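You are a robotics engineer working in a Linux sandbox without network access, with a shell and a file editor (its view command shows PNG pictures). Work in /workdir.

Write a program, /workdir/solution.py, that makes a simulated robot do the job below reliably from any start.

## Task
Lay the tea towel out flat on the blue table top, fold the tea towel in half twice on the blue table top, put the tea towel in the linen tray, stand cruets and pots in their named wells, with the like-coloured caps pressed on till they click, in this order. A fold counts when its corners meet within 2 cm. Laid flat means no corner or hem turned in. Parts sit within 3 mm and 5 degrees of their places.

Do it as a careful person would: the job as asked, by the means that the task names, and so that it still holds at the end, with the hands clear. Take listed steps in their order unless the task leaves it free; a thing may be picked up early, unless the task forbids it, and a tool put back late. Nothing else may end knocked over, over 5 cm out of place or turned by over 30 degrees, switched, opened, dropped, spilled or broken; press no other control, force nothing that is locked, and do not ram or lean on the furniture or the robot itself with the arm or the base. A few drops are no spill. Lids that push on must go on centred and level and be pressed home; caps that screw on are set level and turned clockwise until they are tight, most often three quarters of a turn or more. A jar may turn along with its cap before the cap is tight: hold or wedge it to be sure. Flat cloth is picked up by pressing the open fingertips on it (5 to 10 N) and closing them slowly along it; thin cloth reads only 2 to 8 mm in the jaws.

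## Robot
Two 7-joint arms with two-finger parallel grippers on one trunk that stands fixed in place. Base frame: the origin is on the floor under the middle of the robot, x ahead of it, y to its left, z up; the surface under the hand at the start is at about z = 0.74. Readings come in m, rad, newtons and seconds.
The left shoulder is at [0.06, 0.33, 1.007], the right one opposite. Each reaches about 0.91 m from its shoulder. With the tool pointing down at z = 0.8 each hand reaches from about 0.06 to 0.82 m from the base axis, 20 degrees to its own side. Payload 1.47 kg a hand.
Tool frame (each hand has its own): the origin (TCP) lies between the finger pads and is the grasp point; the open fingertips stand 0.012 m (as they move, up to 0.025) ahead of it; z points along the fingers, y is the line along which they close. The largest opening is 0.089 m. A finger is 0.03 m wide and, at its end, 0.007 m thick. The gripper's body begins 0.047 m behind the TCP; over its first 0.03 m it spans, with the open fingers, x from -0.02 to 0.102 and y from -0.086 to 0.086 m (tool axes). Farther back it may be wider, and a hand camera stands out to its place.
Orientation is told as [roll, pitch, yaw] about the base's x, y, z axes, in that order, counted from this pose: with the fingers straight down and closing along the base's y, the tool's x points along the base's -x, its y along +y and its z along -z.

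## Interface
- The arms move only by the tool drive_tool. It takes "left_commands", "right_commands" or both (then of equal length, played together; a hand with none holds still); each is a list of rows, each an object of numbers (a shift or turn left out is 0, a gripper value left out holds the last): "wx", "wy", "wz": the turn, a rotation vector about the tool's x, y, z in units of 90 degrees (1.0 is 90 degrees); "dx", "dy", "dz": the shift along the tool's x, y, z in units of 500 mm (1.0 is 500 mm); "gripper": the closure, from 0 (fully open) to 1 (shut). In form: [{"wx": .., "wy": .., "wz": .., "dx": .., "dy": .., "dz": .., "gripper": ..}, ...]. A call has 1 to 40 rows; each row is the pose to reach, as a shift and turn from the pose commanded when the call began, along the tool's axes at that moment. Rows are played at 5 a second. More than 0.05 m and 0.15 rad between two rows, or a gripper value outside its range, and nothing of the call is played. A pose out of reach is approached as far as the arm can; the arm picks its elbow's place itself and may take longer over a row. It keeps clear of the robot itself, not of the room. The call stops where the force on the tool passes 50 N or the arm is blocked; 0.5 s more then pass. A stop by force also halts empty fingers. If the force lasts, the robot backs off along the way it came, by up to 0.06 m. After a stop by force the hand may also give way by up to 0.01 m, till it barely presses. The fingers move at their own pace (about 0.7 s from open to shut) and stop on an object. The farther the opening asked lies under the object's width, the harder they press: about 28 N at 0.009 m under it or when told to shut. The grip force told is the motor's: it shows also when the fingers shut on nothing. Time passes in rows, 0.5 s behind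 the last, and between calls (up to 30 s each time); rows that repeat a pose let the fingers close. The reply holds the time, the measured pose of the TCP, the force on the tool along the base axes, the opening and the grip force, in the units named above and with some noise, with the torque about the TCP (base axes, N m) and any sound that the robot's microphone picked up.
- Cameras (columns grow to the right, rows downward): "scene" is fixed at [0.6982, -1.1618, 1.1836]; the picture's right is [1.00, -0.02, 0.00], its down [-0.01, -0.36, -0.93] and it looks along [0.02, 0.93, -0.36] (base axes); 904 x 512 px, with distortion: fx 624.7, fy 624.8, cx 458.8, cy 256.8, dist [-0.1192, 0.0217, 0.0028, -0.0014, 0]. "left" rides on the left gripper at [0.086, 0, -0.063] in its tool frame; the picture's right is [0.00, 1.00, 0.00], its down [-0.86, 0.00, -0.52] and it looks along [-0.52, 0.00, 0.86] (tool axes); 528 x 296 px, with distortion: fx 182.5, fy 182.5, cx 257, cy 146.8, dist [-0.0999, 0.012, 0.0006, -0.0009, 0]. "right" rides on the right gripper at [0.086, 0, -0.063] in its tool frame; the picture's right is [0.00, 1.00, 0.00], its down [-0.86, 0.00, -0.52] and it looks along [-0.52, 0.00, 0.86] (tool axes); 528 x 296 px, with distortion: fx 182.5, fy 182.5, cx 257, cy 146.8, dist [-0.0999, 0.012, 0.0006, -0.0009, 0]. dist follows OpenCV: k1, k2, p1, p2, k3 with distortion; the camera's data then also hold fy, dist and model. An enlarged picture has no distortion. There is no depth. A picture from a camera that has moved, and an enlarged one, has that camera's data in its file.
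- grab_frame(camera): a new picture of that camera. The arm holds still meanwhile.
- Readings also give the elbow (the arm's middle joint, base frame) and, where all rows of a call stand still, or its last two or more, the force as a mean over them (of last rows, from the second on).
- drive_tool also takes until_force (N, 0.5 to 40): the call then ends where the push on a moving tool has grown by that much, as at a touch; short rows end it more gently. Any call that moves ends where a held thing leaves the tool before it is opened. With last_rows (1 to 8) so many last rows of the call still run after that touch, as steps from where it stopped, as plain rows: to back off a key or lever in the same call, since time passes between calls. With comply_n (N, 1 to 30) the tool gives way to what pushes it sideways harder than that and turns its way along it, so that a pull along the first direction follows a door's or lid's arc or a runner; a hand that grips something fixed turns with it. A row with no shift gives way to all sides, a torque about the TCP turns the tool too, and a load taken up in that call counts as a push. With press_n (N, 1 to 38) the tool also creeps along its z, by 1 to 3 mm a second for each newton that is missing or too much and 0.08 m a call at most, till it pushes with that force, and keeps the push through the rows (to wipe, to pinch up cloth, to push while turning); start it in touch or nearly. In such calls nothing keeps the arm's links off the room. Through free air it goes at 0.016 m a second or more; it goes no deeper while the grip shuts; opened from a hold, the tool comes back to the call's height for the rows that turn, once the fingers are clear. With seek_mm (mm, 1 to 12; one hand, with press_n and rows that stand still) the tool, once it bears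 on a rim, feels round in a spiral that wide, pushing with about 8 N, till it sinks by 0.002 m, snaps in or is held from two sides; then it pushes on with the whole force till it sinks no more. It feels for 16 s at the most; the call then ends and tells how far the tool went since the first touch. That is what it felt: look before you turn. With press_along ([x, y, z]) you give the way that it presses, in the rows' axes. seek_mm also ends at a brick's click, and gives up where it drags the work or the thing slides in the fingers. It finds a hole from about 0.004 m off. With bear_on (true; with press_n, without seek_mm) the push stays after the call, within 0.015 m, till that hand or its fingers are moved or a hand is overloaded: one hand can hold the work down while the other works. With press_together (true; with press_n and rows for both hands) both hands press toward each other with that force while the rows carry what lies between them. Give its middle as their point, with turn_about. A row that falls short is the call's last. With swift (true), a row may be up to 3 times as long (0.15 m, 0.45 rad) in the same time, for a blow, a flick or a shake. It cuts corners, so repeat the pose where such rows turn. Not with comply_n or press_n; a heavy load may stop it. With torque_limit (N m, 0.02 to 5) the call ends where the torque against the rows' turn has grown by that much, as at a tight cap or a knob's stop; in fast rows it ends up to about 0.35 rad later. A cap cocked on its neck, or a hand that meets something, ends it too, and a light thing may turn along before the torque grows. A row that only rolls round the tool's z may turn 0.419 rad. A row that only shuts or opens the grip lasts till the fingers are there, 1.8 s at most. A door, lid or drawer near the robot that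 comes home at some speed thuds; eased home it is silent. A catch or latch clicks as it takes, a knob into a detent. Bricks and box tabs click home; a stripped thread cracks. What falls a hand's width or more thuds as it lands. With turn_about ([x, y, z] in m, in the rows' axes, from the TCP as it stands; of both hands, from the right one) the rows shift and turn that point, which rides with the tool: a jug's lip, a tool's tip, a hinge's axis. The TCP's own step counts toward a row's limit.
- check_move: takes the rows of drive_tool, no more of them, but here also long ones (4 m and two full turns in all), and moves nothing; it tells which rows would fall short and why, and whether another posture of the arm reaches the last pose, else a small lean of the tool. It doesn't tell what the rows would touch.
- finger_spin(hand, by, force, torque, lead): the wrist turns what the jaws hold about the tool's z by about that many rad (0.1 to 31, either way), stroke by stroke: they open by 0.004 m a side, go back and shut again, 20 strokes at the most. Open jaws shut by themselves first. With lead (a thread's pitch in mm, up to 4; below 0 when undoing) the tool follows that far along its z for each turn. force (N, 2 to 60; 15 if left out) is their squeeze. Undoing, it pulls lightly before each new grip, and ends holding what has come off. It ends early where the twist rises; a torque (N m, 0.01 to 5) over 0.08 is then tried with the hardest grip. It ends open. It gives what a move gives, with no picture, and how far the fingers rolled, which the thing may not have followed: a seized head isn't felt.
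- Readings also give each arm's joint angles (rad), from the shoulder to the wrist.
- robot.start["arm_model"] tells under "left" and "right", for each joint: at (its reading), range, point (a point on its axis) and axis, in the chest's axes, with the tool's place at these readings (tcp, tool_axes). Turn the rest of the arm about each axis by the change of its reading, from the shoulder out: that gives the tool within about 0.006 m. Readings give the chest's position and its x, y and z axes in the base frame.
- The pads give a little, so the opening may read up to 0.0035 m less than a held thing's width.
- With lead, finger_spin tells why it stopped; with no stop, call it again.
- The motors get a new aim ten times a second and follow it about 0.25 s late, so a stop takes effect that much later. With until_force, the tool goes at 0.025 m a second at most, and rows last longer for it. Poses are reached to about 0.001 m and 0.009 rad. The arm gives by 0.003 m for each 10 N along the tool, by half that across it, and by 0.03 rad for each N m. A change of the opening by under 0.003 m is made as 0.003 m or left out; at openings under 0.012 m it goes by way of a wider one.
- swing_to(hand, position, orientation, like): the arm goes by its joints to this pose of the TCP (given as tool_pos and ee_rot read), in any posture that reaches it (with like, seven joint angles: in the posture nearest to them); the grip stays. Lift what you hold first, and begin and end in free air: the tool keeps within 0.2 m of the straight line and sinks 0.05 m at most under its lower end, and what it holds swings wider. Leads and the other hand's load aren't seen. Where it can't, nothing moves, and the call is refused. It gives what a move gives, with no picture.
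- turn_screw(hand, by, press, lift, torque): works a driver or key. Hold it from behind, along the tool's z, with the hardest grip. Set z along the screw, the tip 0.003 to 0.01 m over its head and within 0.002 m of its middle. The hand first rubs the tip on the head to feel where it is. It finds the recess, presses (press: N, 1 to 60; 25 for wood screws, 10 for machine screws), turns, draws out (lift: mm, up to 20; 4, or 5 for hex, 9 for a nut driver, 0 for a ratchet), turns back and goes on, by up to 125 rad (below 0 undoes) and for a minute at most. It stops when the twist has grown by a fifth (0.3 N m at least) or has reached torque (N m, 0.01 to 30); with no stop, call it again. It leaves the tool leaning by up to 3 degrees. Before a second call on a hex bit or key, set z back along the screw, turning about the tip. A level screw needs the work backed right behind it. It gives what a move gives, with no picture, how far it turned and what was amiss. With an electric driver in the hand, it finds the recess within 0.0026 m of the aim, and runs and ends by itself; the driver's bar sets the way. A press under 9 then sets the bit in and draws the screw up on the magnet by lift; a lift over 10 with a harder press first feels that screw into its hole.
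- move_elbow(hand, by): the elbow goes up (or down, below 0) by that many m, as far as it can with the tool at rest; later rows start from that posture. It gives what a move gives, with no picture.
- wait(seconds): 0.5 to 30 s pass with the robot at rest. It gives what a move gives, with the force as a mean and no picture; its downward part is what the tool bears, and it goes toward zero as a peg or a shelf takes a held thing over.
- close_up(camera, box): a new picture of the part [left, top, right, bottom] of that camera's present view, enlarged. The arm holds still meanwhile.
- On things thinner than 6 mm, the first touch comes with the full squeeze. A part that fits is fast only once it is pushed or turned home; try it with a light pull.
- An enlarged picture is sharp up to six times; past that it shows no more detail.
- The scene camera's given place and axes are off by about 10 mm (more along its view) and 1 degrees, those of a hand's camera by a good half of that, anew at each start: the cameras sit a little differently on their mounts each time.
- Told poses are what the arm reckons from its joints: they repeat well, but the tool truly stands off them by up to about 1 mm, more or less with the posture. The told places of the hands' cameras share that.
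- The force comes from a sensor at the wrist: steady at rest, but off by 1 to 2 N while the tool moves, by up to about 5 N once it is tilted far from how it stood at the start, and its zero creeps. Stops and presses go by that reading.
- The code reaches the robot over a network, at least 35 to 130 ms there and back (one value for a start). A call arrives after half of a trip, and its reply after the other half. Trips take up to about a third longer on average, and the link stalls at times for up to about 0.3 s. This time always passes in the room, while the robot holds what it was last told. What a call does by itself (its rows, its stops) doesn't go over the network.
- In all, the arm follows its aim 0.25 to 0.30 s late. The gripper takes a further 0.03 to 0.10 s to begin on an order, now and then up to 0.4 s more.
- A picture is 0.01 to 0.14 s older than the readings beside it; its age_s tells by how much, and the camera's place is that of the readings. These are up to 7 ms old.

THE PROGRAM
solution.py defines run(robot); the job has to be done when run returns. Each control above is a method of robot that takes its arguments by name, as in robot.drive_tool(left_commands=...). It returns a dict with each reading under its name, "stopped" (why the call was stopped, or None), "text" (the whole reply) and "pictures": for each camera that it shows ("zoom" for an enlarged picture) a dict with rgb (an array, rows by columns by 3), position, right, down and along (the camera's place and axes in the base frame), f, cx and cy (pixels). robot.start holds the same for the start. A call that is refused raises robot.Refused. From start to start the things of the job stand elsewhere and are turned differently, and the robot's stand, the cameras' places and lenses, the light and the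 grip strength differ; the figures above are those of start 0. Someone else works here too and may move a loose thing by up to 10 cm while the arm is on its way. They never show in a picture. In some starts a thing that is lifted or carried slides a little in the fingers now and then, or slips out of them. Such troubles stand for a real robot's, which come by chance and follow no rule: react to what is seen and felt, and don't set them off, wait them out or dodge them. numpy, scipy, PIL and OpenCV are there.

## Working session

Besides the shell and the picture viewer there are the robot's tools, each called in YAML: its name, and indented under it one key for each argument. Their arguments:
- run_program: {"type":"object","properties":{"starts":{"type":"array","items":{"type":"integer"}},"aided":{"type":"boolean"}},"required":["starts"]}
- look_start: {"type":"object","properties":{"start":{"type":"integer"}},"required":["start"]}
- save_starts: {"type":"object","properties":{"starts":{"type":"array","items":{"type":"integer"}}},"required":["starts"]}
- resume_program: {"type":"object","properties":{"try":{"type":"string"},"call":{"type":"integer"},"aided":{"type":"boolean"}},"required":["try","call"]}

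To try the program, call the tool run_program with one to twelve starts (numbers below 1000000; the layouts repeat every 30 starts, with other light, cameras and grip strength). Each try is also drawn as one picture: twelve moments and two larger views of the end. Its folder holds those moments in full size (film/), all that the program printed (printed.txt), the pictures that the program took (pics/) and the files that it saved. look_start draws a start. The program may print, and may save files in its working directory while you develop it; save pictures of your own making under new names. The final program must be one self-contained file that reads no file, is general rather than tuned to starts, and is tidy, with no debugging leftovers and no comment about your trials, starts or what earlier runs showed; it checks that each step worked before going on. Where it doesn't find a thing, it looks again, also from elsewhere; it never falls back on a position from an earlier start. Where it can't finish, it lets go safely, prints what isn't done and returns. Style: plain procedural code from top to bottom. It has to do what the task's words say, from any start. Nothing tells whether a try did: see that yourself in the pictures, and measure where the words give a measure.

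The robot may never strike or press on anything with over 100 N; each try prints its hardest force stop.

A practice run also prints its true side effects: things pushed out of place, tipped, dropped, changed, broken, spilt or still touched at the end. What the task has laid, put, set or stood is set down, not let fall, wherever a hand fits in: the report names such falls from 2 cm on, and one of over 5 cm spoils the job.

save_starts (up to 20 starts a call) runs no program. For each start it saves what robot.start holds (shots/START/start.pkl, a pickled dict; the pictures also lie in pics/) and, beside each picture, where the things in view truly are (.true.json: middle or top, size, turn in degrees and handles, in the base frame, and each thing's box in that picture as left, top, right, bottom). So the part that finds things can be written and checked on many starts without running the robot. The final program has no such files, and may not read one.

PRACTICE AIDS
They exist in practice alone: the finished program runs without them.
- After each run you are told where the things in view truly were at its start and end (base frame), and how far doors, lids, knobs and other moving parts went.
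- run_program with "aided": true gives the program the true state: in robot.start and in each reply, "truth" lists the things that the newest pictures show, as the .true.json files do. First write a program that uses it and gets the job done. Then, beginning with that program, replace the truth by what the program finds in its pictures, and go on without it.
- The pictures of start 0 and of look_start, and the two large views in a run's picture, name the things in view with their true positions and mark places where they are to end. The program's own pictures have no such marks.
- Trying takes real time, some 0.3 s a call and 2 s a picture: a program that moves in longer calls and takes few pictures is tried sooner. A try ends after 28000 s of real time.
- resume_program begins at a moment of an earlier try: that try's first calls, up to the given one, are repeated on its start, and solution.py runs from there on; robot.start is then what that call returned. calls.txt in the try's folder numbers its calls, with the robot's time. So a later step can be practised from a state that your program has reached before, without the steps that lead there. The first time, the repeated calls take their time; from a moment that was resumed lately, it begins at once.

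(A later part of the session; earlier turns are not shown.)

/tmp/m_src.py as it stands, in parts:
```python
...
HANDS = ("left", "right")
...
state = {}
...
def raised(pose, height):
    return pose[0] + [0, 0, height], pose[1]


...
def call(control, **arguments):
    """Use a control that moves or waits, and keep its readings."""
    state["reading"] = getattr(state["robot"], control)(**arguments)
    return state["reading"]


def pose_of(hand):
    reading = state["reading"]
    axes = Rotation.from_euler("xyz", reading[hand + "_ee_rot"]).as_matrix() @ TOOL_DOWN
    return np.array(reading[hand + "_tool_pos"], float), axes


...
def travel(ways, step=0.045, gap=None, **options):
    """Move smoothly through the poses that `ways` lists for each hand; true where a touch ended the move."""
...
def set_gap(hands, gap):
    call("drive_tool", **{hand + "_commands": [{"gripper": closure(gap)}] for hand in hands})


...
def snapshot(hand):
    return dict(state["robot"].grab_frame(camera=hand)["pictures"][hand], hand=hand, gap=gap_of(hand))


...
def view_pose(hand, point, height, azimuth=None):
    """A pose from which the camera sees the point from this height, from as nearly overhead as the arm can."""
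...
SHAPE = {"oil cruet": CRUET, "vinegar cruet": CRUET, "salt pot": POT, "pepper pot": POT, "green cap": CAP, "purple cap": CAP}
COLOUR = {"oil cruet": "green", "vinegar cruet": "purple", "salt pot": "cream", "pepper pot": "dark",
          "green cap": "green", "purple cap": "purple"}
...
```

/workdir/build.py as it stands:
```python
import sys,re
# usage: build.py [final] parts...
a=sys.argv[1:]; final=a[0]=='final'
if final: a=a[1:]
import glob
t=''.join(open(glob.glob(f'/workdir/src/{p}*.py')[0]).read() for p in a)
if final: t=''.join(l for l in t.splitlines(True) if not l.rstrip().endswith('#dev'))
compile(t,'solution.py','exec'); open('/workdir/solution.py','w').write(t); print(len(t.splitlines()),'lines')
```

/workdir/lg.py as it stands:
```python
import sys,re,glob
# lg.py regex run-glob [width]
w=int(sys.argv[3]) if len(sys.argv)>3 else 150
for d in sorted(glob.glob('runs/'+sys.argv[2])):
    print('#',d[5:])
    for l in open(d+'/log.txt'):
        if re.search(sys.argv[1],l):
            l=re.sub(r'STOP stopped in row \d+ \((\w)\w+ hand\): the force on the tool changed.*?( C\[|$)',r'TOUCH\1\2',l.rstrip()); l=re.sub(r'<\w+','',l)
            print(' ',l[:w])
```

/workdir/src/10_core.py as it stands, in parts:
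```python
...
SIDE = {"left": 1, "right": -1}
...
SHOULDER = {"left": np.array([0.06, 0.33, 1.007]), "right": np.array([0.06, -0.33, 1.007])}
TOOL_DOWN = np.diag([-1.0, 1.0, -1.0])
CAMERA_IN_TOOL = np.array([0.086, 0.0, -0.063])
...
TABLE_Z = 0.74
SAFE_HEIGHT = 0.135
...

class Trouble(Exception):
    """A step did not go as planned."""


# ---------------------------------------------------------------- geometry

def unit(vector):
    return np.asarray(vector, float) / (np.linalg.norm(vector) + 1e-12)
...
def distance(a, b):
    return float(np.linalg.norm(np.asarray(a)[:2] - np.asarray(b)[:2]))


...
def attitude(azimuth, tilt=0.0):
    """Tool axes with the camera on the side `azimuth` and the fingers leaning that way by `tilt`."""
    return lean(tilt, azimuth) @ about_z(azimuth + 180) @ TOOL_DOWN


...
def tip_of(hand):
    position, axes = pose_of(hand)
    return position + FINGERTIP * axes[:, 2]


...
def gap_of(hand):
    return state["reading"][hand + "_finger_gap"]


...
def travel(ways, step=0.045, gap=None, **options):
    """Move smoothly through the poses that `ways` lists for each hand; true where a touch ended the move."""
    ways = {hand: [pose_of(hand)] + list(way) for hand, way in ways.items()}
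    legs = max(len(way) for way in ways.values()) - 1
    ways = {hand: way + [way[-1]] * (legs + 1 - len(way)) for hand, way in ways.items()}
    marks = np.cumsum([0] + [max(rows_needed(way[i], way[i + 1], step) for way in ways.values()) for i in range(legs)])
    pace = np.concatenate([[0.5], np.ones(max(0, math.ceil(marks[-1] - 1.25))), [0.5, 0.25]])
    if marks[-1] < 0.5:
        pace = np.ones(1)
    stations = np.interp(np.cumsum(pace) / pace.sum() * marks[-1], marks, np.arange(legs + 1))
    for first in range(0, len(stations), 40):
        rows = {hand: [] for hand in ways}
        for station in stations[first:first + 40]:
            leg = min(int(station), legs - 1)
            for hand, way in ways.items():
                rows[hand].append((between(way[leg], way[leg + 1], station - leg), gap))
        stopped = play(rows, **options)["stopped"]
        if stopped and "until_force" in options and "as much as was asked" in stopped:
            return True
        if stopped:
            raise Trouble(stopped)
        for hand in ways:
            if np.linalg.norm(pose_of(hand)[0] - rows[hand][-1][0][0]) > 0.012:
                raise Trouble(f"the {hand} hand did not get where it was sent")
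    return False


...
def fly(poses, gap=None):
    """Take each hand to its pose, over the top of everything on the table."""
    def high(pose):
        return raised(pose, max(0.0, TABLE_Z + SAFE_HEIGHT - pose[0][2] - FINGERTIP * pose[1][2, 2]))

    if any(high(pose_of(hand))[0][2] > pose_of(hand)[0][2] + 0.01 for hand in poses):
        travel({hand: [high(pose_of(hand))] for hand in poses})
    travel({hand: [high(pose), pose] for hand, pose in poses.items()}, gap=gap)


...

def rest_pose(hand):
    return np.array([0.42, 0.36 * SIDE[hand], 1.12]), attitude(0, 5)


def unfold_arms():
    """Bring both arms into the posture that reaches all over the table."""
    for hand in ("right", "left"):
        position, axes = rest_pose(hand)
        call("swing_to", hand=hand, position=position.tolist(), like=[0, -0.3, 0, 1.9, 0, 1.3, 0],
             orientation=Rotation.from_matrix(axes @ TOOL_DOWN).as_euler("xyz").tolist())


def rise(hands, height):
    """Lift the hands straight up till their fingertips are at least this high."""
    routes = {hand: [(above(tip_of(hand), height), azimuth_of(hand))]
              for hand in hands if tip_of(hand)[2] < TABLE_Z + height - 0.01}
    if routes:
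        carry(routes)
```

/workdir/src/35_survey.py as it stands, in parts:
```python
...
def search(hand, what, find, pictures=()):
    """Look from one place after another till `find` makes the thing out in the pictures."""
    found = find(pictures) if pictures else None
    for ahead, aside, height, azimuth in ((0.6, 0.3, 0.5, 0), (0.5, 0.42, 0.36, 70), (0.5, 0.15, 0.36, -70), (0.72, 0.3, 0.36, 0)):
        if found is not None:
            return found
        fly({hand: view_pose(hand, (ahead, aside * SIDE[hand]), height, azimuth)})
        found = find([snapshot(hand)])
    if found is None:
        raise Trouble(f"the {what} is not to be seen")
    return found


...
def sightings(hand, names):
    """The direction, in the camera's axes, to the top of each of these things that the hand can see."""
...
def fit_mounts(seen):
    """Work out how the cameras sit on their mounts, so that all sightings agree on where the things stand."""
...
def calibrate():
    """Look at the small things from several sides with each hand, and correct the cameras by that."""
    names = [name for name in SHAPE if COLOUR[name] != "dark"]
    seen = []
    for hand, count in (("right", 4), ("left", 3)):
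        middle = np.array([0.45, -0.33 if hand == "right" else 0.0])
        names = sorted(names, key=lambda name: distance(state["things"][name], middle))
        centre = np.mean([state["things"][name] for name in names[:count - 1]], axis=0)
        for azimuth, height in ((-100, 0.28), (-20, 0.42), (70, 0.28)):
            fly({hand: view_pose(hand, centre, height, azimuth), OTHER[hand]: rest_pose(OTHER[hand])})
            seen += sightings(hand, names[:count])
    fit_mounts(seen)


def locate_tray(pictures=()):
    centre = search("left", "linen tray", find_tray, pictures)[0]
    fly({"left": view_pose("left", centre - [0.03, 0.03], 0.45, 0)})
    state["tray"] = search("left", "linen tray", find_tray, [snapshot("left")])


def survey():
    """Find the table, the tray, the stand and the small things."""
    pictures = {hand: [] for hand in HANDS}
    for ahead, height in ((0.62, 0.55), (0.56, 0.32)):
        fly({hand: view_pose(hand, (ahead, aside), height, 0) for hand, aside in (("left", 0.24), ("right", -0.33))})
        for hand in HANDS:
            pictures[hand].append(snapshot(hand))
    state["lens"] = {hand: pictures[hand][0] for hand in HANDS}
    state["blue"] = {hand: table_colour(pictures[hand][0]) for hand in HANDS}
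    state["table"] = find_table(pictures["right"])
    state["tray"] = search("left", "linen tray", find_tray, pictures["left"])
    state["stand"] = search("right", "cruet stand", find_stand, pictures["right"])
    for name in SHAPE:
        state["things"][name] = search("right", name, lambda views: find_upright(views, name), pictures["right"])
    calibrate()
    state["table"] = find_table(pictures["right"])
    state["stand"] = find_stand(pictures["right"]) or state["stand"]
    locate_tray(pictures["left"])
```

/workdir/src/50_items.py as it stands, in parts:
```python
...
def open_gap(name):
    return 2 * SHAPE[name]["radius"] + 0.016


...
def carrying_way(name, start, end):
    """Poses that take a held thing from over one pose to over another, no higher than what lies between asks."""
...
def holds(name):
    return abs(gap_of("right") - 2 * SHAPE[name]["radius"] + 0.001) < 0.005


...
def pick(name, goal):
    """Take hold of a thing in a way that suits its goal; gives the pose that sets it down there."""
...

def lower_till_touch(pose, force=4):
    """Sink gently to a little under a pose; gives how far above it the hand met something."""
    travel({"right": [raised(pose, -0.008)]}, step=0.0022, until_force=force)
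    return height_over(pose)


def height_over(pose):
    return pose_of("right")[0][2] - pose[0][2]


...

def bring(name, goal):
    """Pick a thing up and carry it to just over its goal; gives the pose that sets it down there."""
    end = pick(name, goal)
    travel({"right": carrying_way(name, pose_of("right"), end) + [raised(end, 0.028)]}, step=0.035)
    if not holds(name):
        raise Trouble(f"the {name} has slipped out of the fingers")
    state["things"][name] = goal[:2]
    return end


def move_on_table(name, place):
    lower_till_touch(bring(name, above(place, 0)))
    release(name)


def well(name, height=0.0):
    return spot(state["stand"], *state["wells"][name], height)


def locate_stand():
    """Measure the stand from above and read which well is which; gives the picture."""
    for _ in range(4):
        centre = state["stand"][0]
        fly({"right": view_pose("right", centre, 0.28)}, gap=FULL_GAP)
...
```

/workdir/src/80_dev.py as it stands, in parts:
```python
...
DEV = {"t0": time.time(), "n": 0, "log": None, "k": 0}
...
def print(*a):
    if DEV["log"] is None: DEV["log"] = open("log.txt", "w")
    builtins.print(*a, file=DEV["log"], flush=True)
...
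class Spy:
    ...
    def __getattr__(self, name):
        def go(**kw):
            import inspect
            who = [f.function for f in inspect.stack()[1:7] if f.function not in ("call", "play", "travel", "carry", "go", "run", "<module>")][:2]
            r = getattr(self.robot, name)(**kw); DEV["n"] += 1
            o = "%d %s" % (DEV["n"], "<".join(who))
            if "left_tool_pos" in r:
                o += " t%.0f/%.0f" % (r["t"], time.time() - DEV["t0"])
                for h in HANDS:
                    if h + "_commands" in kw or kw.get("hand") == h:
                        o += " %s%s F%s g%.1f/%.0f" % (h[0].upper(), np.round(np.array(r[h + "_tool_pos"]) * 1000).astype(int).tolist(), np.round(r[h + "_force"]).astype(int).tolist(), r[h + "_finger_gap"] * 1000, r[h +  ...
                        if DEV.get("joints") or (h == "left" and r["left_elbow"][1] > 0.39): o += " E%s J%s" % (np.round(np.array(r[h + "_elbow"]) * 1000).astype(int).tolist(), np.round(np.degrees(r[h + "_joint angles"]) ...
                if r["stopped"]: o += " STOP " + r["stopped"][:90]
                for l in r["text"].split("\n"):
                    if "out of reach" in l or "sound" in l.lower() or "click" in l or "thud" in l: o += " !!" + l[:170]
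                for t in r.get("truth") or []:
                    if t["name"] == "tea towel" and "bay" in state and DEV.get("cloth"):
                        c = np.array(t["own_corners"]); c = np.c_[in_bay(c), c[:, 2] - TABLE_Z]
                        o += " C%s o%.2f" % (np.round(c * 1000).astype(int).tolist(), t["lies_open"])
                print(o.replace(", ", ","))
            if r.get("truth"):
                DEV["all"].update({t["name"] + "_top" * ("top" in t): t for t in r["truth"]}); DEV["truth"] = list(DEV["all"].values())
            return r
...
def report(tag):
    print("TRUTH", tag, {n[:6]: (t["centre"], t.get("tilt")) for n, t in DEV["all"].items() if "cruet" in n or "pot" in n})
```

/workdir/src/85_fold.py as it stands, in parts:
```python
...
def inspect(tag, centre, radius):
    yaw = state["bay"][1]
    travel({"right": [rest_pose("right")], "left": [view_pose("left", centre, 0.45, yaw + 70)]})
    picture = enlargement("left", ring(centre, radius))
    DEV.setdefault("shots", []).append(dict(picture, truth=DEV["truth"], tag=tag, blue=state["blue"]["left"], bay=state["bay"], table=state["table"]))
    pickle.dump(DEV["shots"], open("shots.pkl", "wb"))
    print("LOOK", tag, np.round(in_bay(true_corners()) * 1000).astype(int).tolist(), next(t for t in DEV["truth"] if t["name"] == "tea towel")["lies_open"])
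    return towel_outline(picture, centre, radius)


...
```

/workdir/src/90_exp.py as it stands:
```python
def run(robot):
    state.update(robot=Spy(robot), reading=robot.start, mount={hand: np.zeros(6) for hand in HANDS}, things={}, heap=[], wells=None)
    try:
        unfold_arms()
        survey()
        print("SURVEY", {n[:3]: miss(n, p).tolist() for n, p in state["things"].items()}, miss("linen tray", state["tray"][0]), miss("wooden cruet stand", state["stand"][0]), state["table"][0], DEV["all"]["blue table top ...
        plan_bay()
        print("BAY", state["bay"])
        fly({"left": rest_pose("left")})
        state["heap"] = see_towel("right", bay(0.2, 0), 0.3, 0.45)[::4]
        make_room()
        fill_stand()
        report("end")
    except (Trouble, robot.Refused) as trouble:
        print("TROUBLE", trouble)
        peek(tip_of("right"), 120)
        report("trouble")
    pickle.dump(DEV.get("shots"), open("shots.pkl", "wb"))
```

```bash
cd /workdir && python3 lg.py '^[A-Z]' '018_*' 330; tail -n 22 runs/018_start5/log.txt | cut -c1-170;  tail -n 14 runs/018_start26/log.txt | cut -c1-170; tail -n 14 runs/018_start10/log.txt | cut -c1-170
```

```text
# 018_start0
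  TROUBLE stopped in row 8 (left hand): the arm was blocked (hand on the other arm); the commanded pose is now the measured one
  TRUTH trouble {'wooden': ([0.7, -0.28, 0.752], 0), 'oil cr': ([0.447, -0.491, 0.791], 0), 'vinega': ([0.532, -0.456, 0.791], 0), 'salt p': ([0.447, -0.415, 0.77], 0), 'pepper': ([0.502, -0.56, 0.77], 0), 'green ': ([0.485, -0.32, 0.75], 0), 'purple': ([0.532, -0.201, 0.75], 0)}
# 018_start10
  CAL 21 [1, 0, 1, 0, 1, 1, 0, 1, 0, 1, 1, 0, 2, 0, 0, 1, 0, 2, 0, 0, 3] [ -0.   1.  -2.  19.   1. -10.  -4.   3. -10.  -6.  -2.   4.]
  SURVEY {'oil': [0.4, 0.6], 'vin': [-0.9, -1.0], 'sal': [-1.6, 0.6], 'pep': [11.3, 1.0], 'gre': [-0.6, 0.6], 'pur': [-0.7, -1.3]} [ 7.7 -0.1] [-2.1  7.4] [ 0.379 -0.496] [0.73, 0.05, 0.74]
  BAY (array([ 0.404, -0.06 ]), 0)
  PLAN vinegar cruet 0 10.0 0 10.0 0
  SEEN vinegar cruet [-0.7 -0. ]
  PLAN oil cruet 0 10.0 15 10.0 -15
  SEEN oil cruet [-0.4  0.6]
  PLAN purple cap 0 10.0 75 10.0 15
  SEEN purple cap [-0.8  1.3]
  TROUBLE stopped in row 7 (right hand): the held thing left the tool; the commanded pose is now the measured one
  TRUTH trouble {'wooden': ([0.822, -0.363, 0.752], 0), 'oil cr': ([0.668, -0.446, 0.791], 0), 'vinega': ([0.588, -0.385, 0.791], 0), 'salt p': ([0.486, -0.421, 0.77], 0), 'pepper': ([0.397, -0.394, 0.77], 0), 'green ': ([0.491, -0.36, 0.75], 0), 'purple': ([0.585, -0.077, 0.75], 180)}
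# 018_start12
  TROUBLE the left hand did not get where it was sent
  TRUTH trouble {'wooden': ([0.82, -0.466, 0.752], 0), 'oil cr': ([0.548, -0.543, 0.791], 0), 'vinega': ([0.568, -0.238, 0.791], 0), 'salt p': ([0.417, -0.557, 0.77], 0), 'pepper': ([0.376, -0.345, 0.77], 0), 'green ': ([0.637, -0.319, 0.75], 0), 'purple': ([0.435, -0.344, 0.75], 0)}
# 018_start17
  CAL 21 [1, 1, 1, 1, 1, 1, 2, 2, 0, 1, 0, 1, 0, 0, 0, 3, 4, 3, 6, 0, 4] [  8.  -7.   1.   4. -13.  13.  -3.   3.  -0.   1.  -4.  -1.]
  SURVEY {'oil': [-0.1, 0.1], 'vin': [0.7, 0.2], 'sal': [-0.3, -0.7], 'pep': [11.0, -1.5], 'gre': [4.2, -4.6], 'pur': [0.6, -0.6]} [0.8 3.6] [-1.  1.] [ 0.379 -0.601] [0.73, -0.05, 0.74]
  BAY (array([ 0.404, -0.07 ]), 0)
  TROUBLE stopped in row 4 (left hand): the arm was blocked (forearm on something outside); the commanded pose is now the measured one
  TRUTH trouble {'wooden': ([0.85, -0.378, 0.752], 0), 'oil cr': ([0.67, -0.311, 0.791], 0), 'vinega': ([0.588, -0.254, 0.791], 0), 'salt p': ([0.545, -0.418, 0.77], 0), 'pepper': ([0.472, -0.359, 0.77], 0), 'green ': ([0.654, -0.535, 0.75], 0), 'purple': ([0.449, -0.203, 0.75], 0)}
# 018_start26
  CAL 20 [0, 0, 0, 0, 8, 1, 0, 0, 0, 1, 0, 0, 0, 0, 0, 1, 0, 0, 0, 0] [ -2.   2. -12.  -6.   5.  -7.  -3.  -2.   2.  -0.  -0.  -1.]
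  SURVEY {'oil': [-1.1, 0.6], 'vin': [0.3, 0.8], 'sal': [0.6, 0.5], 'pep': [9.6, -6.2], 'gre': [1.0, 0.5], 'pur': [0.8, 0.2]} [3.6 2.7] [2.4 1.4] [ 0.286 -0.499] [0.63, 0.05, 0.74]
  BAY (array([ 0.311, -0.06 ]), 0)
  PLAN vinegar cruet 0 10.0 15 10.0 -15
  SEEN vinegar cruet [ 0.1 -0.1]
  PLAN oil cruet 0 10.0 30 10.0 0
  SEEN oil cruet [-0.5 -0.5]
  TROUBLE stopped in row 5 (right hand): the held thing left the tool; the commanded pose is now the measured one
  TRUTH trouble {'wooden': ([0.534, -0.344, 0.752], 0), 'oil cr': ([0.506, -0.19, 0.761], 90), 'vinega': ([0.416, -0.449, 0.791], 0), 'salt p': ([0.378, -0.358, 0.77], 0), 'pepper': ([0.375, -0.207, 0.77], 0), 'green ': ([0.337, -0.454, 0.75], 0), 'purple': ([0.321, -0.371, 0.75], 0)}
# 018_start5
  CAL 21 [1, 0, 0, 0, 0, 0, 2, 0, 0, 1, 1, 1, 1, 0, 1, 1, 1, 1, 0, 0, 1] [-11.   2.  -4.   4.  11. -17.   4.   0.  -3.  -9.   7.  -2.]
  SURVEY {'oil': [0.2, -1.3], 'vin': [-1.4, 0.3], 'sal': [1.6, 0.2], 'pep': [5.7, 8.2], 'gre': [-0.3, 1.5], 'pur': [-1.0, -0.2]} [1.2 2.3] [1.2 2.8] [ 0.232 -0.499] [0.58, 0.05, 0.74]
  BAY (array([ 0.31, -0.05]), 0)
  PLAN vinegar cruet 0 10.0 30 10.0 -15
  SEEN vinegar cruet [-0.  -1.5]
  TROUBLE stopped in row 6 (right hand): the held thing left the tool; the commanded pose is now the measured one
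  TRUTH trouble {'wooden': ([0.679, -0.36, 0.752], 0), 'oil cr': ([0.326, -0.401, 0.791], 0), 'vinega': ([0.314, -0.233, 0.761], 90), 'salt p': ([0.468, -0.351, 0.77], 0), 'pepper': ([0.517, -0.095, 0.77], 0), 'green ': ([0.491, -0.227, 0.75], 0), 'purple': ([0.386, -0.24, 0.75], 0)}
9 fly<calibrate t17/32 L[421,360,1120] F[0,0,0] g88.7/0 R[445,-257,934] F[0,0,0] g88.7/0
14 fly<calibrate t21/42 L[420,360,1120] F[0,0,0] g88.7/0 R[376,-298,1074] F[0,0,0] g88.7/0
19 fly<calibrate t26/51 L[420,360,1120] F[0,0,0] g88.7/0 R[412,-377,932] F[0,0,0] g88.7/0
24 fly<calibrate t30/62 L[409,-121,932] F[0,0,0] g88.7/0 R[421,-360,1121] F[0,0,0] g88.7/0
28 fly<calibrate t34/71 L[342,-161,1073] F[0,0,0] g88.7/0 R[420,-360,1120] F[0,0,0] g88.7/0
32 fly<calibrate t38/79 L[368,-223,938] F[0,0,0] g88.7/0 R[420,-360,1120] F[0,0,0] g88.7/0
CAL 21 [1, 0, 0, 0, 0, 0, 2, 0, 0, 1, 1, 1, 1, 0, 1, 1, 1, 1, 0, 0, 1] [-11.   2.  -4.   4.  11. -17.   4.   0.  -3.  -9.   7.  -2.]
36 fly<locate_tray t43/89 L[472,307,1102] F[0,0,0] g88.7/0 E[-14,413,1283] J[36,-31,-25,126,-18,65,18]
SURVEY {'oil': [0.2, -1.3], 'vin': [-1.4, 0.3], 'sal': [1.6, 0.2], 'pep': [5.7, 8.2], 'gre': [-0.3, 1.5], 'pur': [-1.0, -0.2]} [1.2 2.3] [1.2 2.8] [ 0.232 -0.499] [0.58, 
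BAY (array([ 0.31, -0.05]), 0)
38 fly t45/94 L[419,359,1120] F[1,0,0] g88.7/0 E[-17,418,1281] J[36,-32,-29,118,-16,85,11]
39 fly<see_towel t47/97 R[456,-82,1105] F[0,0,0] g88.7/0
PLAN vinegar cruet 0 10.0 30 10.0 -15
41 fly<pick t50/102 R[294,-152,896] F[0,0,0] g58.0/0
SEEN vinegar cruet [-0.  -1.5]
43 pick<bring t51/106 R[298,-154,877] F[0,0,0] g58.0/0
44 pick<bring t55/110 R[297,-153,815] F[0,0,0] g58.0/0
45 pick<bring t56/112 R[297,-154,815] F[0,0,0] g46.0/0
46 set_gap<pick t57/115 R[297,-153,815] F[0,0,0] g41.3/24
47 bring<move_on_table t59/119 R[340,-250,865] F[0,0,0] g32.0/0 STOP stopped in row 6 (right hand): the held thing left the tool; the commanded pose is now the
TROUBLE stopped in row 6 (right hand): the held thing left the tool; the commanded pose is now the measured one
TRUTH trouble {'wooden': ([0.679, -0.36, 0.752], 0), 'oil cr': ([0.326, -0.401, 0.791], 0), 'vinega': ([0.314, -0.233, 0.761], 90), 'salt p': ([0.468, -0.351, 0.77], 0), 
48 lower_till_touch<move_on_table t62/130 R[417,-449,815] F[0,0,0] g41.0/18 STOP stopped in row 16 (right hand): the force on the tool changed by as much as was asked; th
49 release<move_on_table t64/133 R[417,-449,816] F[0,0,0] g51.7/0
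50 release<move_on_table t65/135 R[416,-449,883] F[0,0,0] g51.7/0
PLAN oil cruet 0 10.0 30 10.0 0
51 fly<pick t66/137 R[416,-448,900] F[0,0,0] g51.7/0
52 fly<pick t68/140 R[499,-139,895] F[0,0,0] g57.8/0
SEEN oil cruet [-0.5 -0.5]
54 pick<bring t70/144 R[499,-142,878] F[0,0,0] g57.8/0
55 pick<bring t73/148 R[498,-141,815] F[0,0,0] g57.8/0
56 pick<bring t74/150 R[498,-141,815] F[0,0,0] g45.6/0
57 set_gap<pick t75/153 R[498,-141,815] F[0,0,0] g41.4/20
58 bring<move_on_table t77/159 R[547,-206,864] F[0,0,0] g31.5/0 STOP stopped in row 5 (right hand): the held thing left the tool; the commanded pose is now the
TROUBLE stopped in row 5 (right hand): the held thing left the tool; the commanded pose is now the measured one
TRUTH trouble {'wooden': ([0.534, -0.344, 0.752], 0), 'oil cr': ([0.506, -0.19, 0.761], 90), 'vinega': ([0.416, -0.449, 0.791], 0), 'salt p': ([0.378, -0.358, 0.77], 0), 
59 lower_till_touch<move_on_table t82/172 R[669,-446,815] F[0,0,0] g41.9/27 STOP stopped in row 16 (right hand): the force on the tool changed by as much as was asked; th
60 release<move_on_table t83/175 R[669,-446,816] F[0,0,1] g51.8/0
61 release<move_on_table t85/177 R[669,-446,883] F[0,0,0] g51.8/0
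PLAN purple cap 0 10.0 75 10.0 15
62 fly<pick t86/179 R[668,-446,900] F[0,0,0] g51.8/0
63 fly<pick t90/184 R[551,-78,848] F[0,0,0] g42.9/0
SEEN purple cap [-0.8  1.3]
65 pick<bring t91/188 R[553,-75,796] F[0,0,1] g42.9/0
66 pick<bring t93/190 R[552,-74,769] F[0,0,1] g42.9/0
67 pick<bring t95/193 R[552,-75,769] F[0,-1,1] g30.7/0
68 set_gap<pick t96/197 R[552,-74,769] F[0,0,1] g26.9/25
69 bring<move_on_table t98/205 R[555,-186,819] F[0,0,0] g16.6/0 STOP stopped in row 7 (right hand): the held thing left the tool; the commanded pose is now the
TROUBLE stopped in row 7 (right hand): the held thing left the tool; the commanded pose is now the measured one
TRUTH trouble {'wooden': ([0.822, -0.363, 0.752], 0), 'oil cr': ([0.668, -0.446, 0.791], 0), 'vinega': ([0.588, -0.385, 0.791], 0), 'salt p': ([0.486, -0.421, 0.77], 0), 
```

View /workdir/runs/018_start26/film.png

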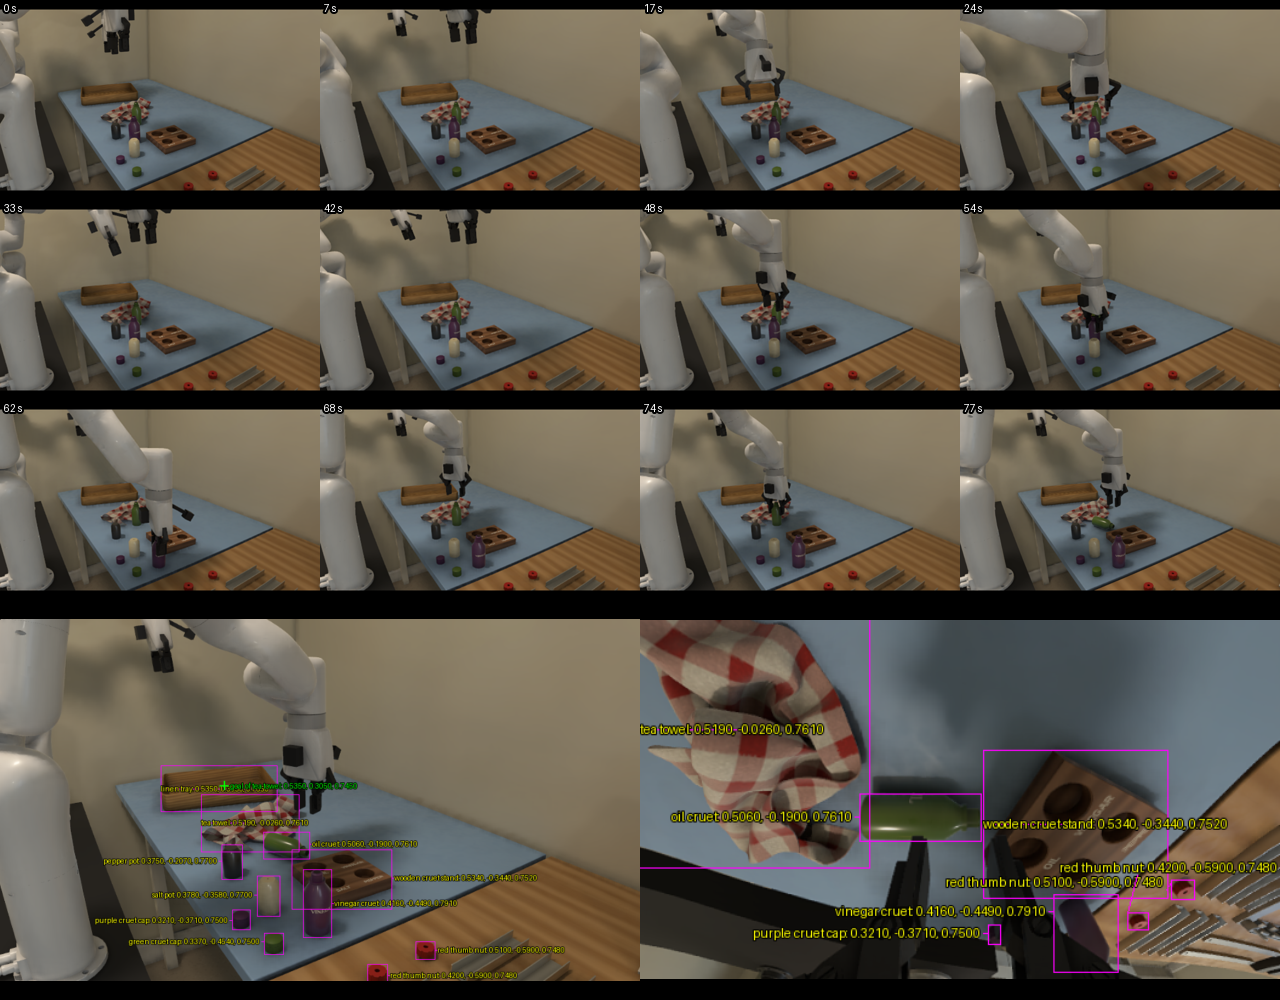

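```bash
cd /workdir && ls runs/018_start26 runs/018_start26/film; tail -n 8 runs/018_start26/calls.txt | cut -c1-600; tail -n 3 runs/018_start0/log.txt | cut -c1-250; tail -n 4 runs/018_start12/log.txt | cut -c1-200;  grep -E '^(2|3)[0-9] ' runs/018_start17/log.txt | cut -c1-220
```

```text
runs/018_start26:
calls.txt
film
film.png
log.txt
o040.png
pics
printed.txt
shots.pkl
solution.py

runs/018_start26/film:
00_0s.png
01_7s.png
02_17s.png
03_24s.png
04_33s.png
05_42s.png
06_48s.png
07_54s.png
08_62s.png
09_68s.png
10_74s.png
11_77s.png
52 68.5 s drive_tool
53 68.7 s close_up
54 69.6 s drive_tool
55 73.3 s drive_tool
56 74.3 s drive_tool
57 75.3 s drive_tool
58 77.1 s drive_tool
59 77.2 s close_up
32 fly<calibrate t38/81 L[412,-269,1056] F[-1,2,-3] g88.7/0 R[431,-372,1120] F[1,-2,1] g89.1/0 STOP stopped in row 8 (left hand): the arm was blocked (hand on the other arm); the commanded p !!left hand out of reach,approached as far as the arm can: 
TROUBLE stopped in row 8 (left hand): the arm was blocked (hand on the other arm); the commanded pose is now the measured one
TRUTH trouble {'wooden': ([0.7, -0.28, 0.752], 0), 'oil cr': ([0.447, -0.491, 0.791], 0), 'vinega': ([0.532, -0.456, 0.791], 0), 'salt p': ([0.447, -0.415, 0.77], 0), 'pepper': ([0.502, -0.56, 0.77], 0), 'green ': ([0.485, -0.32, 0.75], 0), 'purple':
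28 fly<calibrate t32/70 L[434,-251,1068] F[-1,2,-3] g88.8/0 R[420,-361,1120] F[1,-2,2] g88.8/0
32 fly<calibrate t35/78 L[410,-277,1024] F[-27,2,9] g88.8/0 R[427,-361,1115] F[27,-2,-10] g86.8/0 !!left hand out of reach,approached as far as the arm can: row 8 (row 8: the arm would meet the other 
TROUBLE the left hand did not get where it was sent
TRUTH trouble {'wooden': ([0.82, -0.466, 0.752], 0), 'oil cr': ([0.548, -0.543, 0.791], 0), 'vinega': ([0.568, -0.238, 0.791], 0), 'salt p': ([0.417, -0.557, 0.77], 0), 'pepper': ([0.376, -0.345, 0.77
24 fly<calibrate t29/63 L[532,-173,934] F[0,0,0] g88.8/0 R[419,-360,1120] F[0,0,0] g88.8/0
28 fly<calibrate t32/71 L[464,-211,1073] F[0,0,-1] g88.8/0 R[421,-360,1120] F[0,0,0] g88.8/0
32 fly<calibrate t36/80 L[455,-236,950] F[0,0,0] g88.8/0 R[420,-360,1119] F[0,0,0] g88.8/0
36 fly<locate_tray t41/89 L[540,239,1102] F[0,0,0] g88.8/0
38 fly t44/95 L[492,286,1110] F[0,0,0] g88.8/0 STOP stopped in row 4 (left hand): the arm was blocked (forearm on something outside); the comm
```

```bash
cd /workdir && cat > src/93_slip.py <<'E'
def run(robot):
    state.update(robot=Spy(robot), reading=robot.start, mount={hand: np.zeros(6) for hand in HANDS}, things={}, heap=[], wells=None)
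    set_gap(["right"], 0)
    try:
        for i in range(7):
            travel({"right": [raised(pose_of("right"), 0.012)]}, step=0.006)
            snapshot("right")
            t = DEV["all"]["oil cruet"]; print("AT", t["centre"], t["tilt"], state["reading"]["right_force"])
        for i in range(4):
            p = pose_of("right")
            travel({"right": [(p[0] + [0.04, -0.04, 0], p[1])]}, step=0.035)
            snapshot("right")
            t = DEV["all"]["oil cruet"]; print("AT", t["centre"], t["tilt"])
    except Trouble as e:
        print("TROUBLE", state["reading"]["text"])
        call("wait", seconds=1); snapshot("right"); report("x")
E
python3 build.py 10 20 30 35 40 50 80 85 93
```

```text
1379 lines
```

resume_program:
  try: "018_start26"
  call: 57
  aided: true

```text
start 26: the program ran to its end; ended at 93 s after 23 calls; force stops 0; side effects: cruet oil is still touched; picture: runs/019_start26/film.png
truly, at the start (base frame, m): tea towel middle [0.519, -0.026, 0.761], its own corners [[0.641, 0.004, 0.741], [0.551, 0.04, 0.741], [0.452, -0.136, 0.747], [0.424, -0.086, 0.771]], 22% lying open; blue table top top [0.63, 0.05, 0.74], turned 90.0 degrees; linen tray top [0.535, 0.305, 0.745], turned 165.0 degrees; wooden cruet stand middle [0.534, -0.344, 0.752], turned -2.0 degrees; oil cruet middle [0.499, -0.14, 0.791], turned 92.0 degrees; vinegar cruet middle [0.421, -0.274, 0.791], turned 26.0 degrees; salt pot middle [0.378, -0.358, 0.77], turned 165.0 degrees; pepper pot middle [0.375, -0.207, 0.77], turned 173.0 degrees; green cruet cap middle [0.337, -0.454, 0.75], turned 142.0 degrees; purple cruet cap middle [0.321, -0.371, 0.75], turned -49.0 degrees; linen tray middle [0.535, 0.305, 0.765], turned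 165.0 degrees
truly, at the end (base frame, m): tea towel middle [0.519, -0.026, 0.761], its own corners [[0.641, 0.004, 0.741], [0.551, 0.04, 0.741], [0.452, -0.136, 0.747], [0.424, -0.086, 0.771]], 22% lying open; blue table top top [0.63, 0.05, 0.74], turned 90.0 degrees; linen tray top [0.535, 0.305, 0.745], turned 165.0 degrees; wooden cruet stand middle [0.534, -0.344, 0.752], turned -2.0 degrees; oil cruet middle [0.659, -0.3, 0.843], turned 86.0 degrees; vinegar cruet middle [0.416, -0.449, 0.791], turned -3.0 degrees; salt pot middle [0.378, -0.358, 0.77], turned 165.0 degrees; pepper pot middle [0.375, -0.207, 0.77], turned 173.0 degrees; green cruet cap middle [0.337, -0.454, 0.75], turned 142.0 degrees; purple cruet cap middle [0.321, -0.371, 0.75], turned -49.0 degrees; red thumb nut middle [0.51, -0.59, 0.748], turned 90.0 degrees; linen tray middle [0.535, 0.305, 0.765], turned 165.0 degrees; silver trough middle [0.58, -0.653, 0.748], turned -90.0 degrees; red thumb nut middle [0.42, -0.59, 0.748], turned 90.0 degrees
```

```bash
cd /workdir && cut -c1-400 runs/019*/log.txt
```

```text
1 set_gap<_run_code t76/130 R[499,-141,815] F[0,0,0] g41.4/20
2 _run_code t78/135 R[499,-140,827] F[0,0,-1] g41.4/20
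AT [0.499, -0.14, 0.803] 0 [0.0, -0.1, -1.4]
4 _run_code t80/143 R[498,-140,839] F[0,0,0] g33.1/21
AT [0.499, -0.14, 0.791] 0 [0.1, 0.1, 0.2]
6 _run_code t81/150 R[498,-140,850] F[0,0,-1] g24.3/21
AT [0.499, -0.14, 0.795] 0 [0.3, -0.2, -0.9]
8 _run_code t83/157 R[498,-140,862] F[0,0,-1] g24.3/21
AT [0.499, -0.14, 0.807] 0 [0.0, -0.1, -1.4]
10 _run_code t84/162 R[499,-140,875] F[0,0,-1] g24.3/21
AT [0.499, -0.14, 0.82] 0 [0.0, 0.1, -1.3]
12 _run_code t86/166 R[498,-140,887] F[0,0,-1] g24.3/21
AT [0.499, -0.14, 0.832] 0 [0.3, -0.5, -1.4]
14 _run_code t87/171 R[498,-140,899] F[0,0,-1] g24.3/21
AT [0.499, -0.14, 0.843] 0 [0.1, -0.1, -1.1]
16 _run_code t89/176 R[538,-180,899] F[0,0,-1] g24.3/21
AT [0.539, -0.18, 0.843] 0
18 _run_code t90/180 R[579,-221,898] F[0,0,-1] g24.3/21
AT [0.579, -0.221, 0.843] 0
20 _run_code t92/184 R[619,-260,898] F[0,0,-1] g24.3/21
AT [0.619, -0.26, 0.843] 0
22 _run_code t93/189 R[659,-300,899] F[0,0,-1] g24.3/21
AT [0.659, -0.3, 0.843] 0
```

```bash
cd /workdir
python3 - <<'E'
p='src/10_core.py'; t=open(p).read()
old=t[t.index("def rest_pose"):]
t=t.replace(old,'''def rise(hands, height):
    """Lift the hands straight up till their fingertips are at least this high."""
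    ways = {hand: [raised(pose_of(hand), TABLE_Z + height - tip_of(hand)[2])]
            for hand in hands if tip_of(hand)[2] < TABLE_Z + height - 0.01}
    if ways:
        travel(ways)


def rest(hand):
    """Take an empty hand out of the way, with the arm in the posture that reaches all over the table."""
    if np.linalg.norm(pose_of(hand)[0] - REST[hand]) > 0.01:
        rise([hand], 0.2)
        call("swing_to", hand=hand, position=REST[hand], like=[0, -0.3, 0, 1.9, 0, 1.3, 0],
             orientation=Rotation.from_matrix(attitude(0, 5) @ TOOL_DOWN).as_euler("xyz").tolist())


''').replace("TOOL_DOWN = np",'REST = {"left": [0.42, 0.3, 1.12], "right": [0.37, -0.52, 1.12]}\nTOOL_DOWN = np')
t=t.replace('''    if any(high(pose_of(hand))[0][2] > pose_of(hand)[0][2] + 0.01 for hand in poses):
        travel({hand: [high(pose_of(hand))] for hand in poses})
''','''    rise(poses, SAFE_HEIGHT)
''')
t=t.replace('''class Trouble(Exception):
    """A step did not go as planned."""
''','''class Trouble(Exception):
    """A step did not go as planned."""


class Slipped(Trouble):
    """What a hand held has left it."""
''').replace('''            raise Trouble(stopped)
''','''            raise (Slipped if "left the tool" in stopped else Trouble)(stopped)
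''')
open(p,'w').write(t)

p='src/35_survey.py'; t=open(p).read()
old=t[t.index('    names = [name for name in SHAPE if COLOUR'):t.index('def survey')]
t=t.replace(old,'''    seen = []
    for hand, count, middle in (("right", 6, (0.45, -0.33)), ("left", 3, (0.45, 0.0))):
        names = sorted(SHAPE, key=lambda name: distance(state["things"][name], middle))[:count]
        centre = np.mean([state["things"][name] for name in names[:count - 1]], axis=0)
        for azimuth, height in ((70, 0.28), (-20, 0.42), (-100, 0.28)):
            fly({hand: view_pose(hand, centre, height, azimuth)})
            seen += sightings(hand, names)
        rest(hand)
    fit_mounts(seen)


def locate_tray(pictures=()):
    centre = search("left", "linen tray", find_tray, pictures)[0]
    fly({"left": view_pose("left", (centre[0] - 0.02, min(centre[1], state["table"][1][1] - 0.27)), 0.45, 0)})
    state["tray"] = search("left", "linen tray", find_tray, [snapshot("left")])


''')
t=t.replace("((0.6, 0.3, 0.5, 0), (0.5, 0.42, 0.36, 70), (0.5, 0.15, 0.36, -70), (0.72, 0.3, 0.36, 0))","((0.6, 0.33, 0.5, 0), (0.5, 0.42, 0.36, 70), (0.5, 0.15, 0.36, -70), (0.72, 0.3, 0.36, 0))")
t=t.replace("(ahead, aside * SIDE[hand]), height, azimuth)","(ahead, min(aside * SIDE[hand], 0.24)), height, azimuth)")
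open(p,'w').write(t)

p='src/50_items.py'; t=open(p).read()
old=t[t.index('def bring'):t.index('def move_on_table')]
t=t.replace(old,'''def bring(name, goal):
    """Pick a thing up and carry it to just over its goal; gives the pose that sets it down there."""
    for _ in range(4):
        end = pick(name, goal)
        way = carrying_way(name, pose_of("right"), end)
        try:
            for poses, step in ((way[:1], 0.012), (way[1:] + [raised(end, 0.028)], 0.035)):
                travel({"right": poses}, step=step)
                if not holds(name):
                    raise Slipped
            state["things"][name] = goal[:2]
            return end
        except Slipped:
            print("SLIP", name, gap_of("right"), pose_of("right")[0], way[0][0])  #dev
            if gap_of("right") > 2 * SHAPE[name]["radius"] - 0.009:
                lower_till_touch(raised(end, TABLE_Z - goal[2]), 3, here=True)
            set_gap(["right"], open_gap(name) + 0.01)
            rise(["right"], SAFE_HEIGHT)
            snapshot("right"); report("slip")  #dev
    raise Trouble(f"the {name} keeps slipping out of the fingers")


''')
t=t.replace('''def lower_till_touch(pose, force=4):
    """Sink gently to a little under a pose; gives how far above it the hand met something."""
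    travel({"right": [raised(pose, -0.008)]}, step=0.0022, until_force=force)
''','''def lower_till_touch(pose):
    """Sink gently to a little under the height of a pose; gives how far above it the hand met something."""
    travel({"right": [raised(pose_of("right"), -height_over(pose) - 0.008)]}, step=0.0022, until_force=4)
''').replace(", 3, here=True)",")")
t=t.replace('''    fly({"left": rest_pose("left")})''','''    rest("left")''')
open(p,'w').write(t)
p='src/90_exp.py'; t=open(p).read()
t=t.replace("unfold_arms()",'rest("right"); rest("left")').replace('fly({"left": rest_pose("left")})','rest("left")')
open(p,'w').write(t)
p='src/85_fold.py'; t=open(p).read()
t=t.replace('''travel({"right": [rest_pose("right")], "left": [view_pose("left", centre, 0.45, yaw + 70)]})''','''rest("right"); fly({"left": view_pose("left", centre, 0.45, yaw + 70)})''')
open(p,'w').write(t)
p='src/80_dev.py'; t=open(p).read()
t=t.replace('''r["left_elbow"][1] > 0.39''','''r["left_elbow"][1] > 0.36''')
open(p,'w').write(t)
E
python3 build.py 10 20 30 35 40 50 80 85 90
```

```text
1392 lines
```

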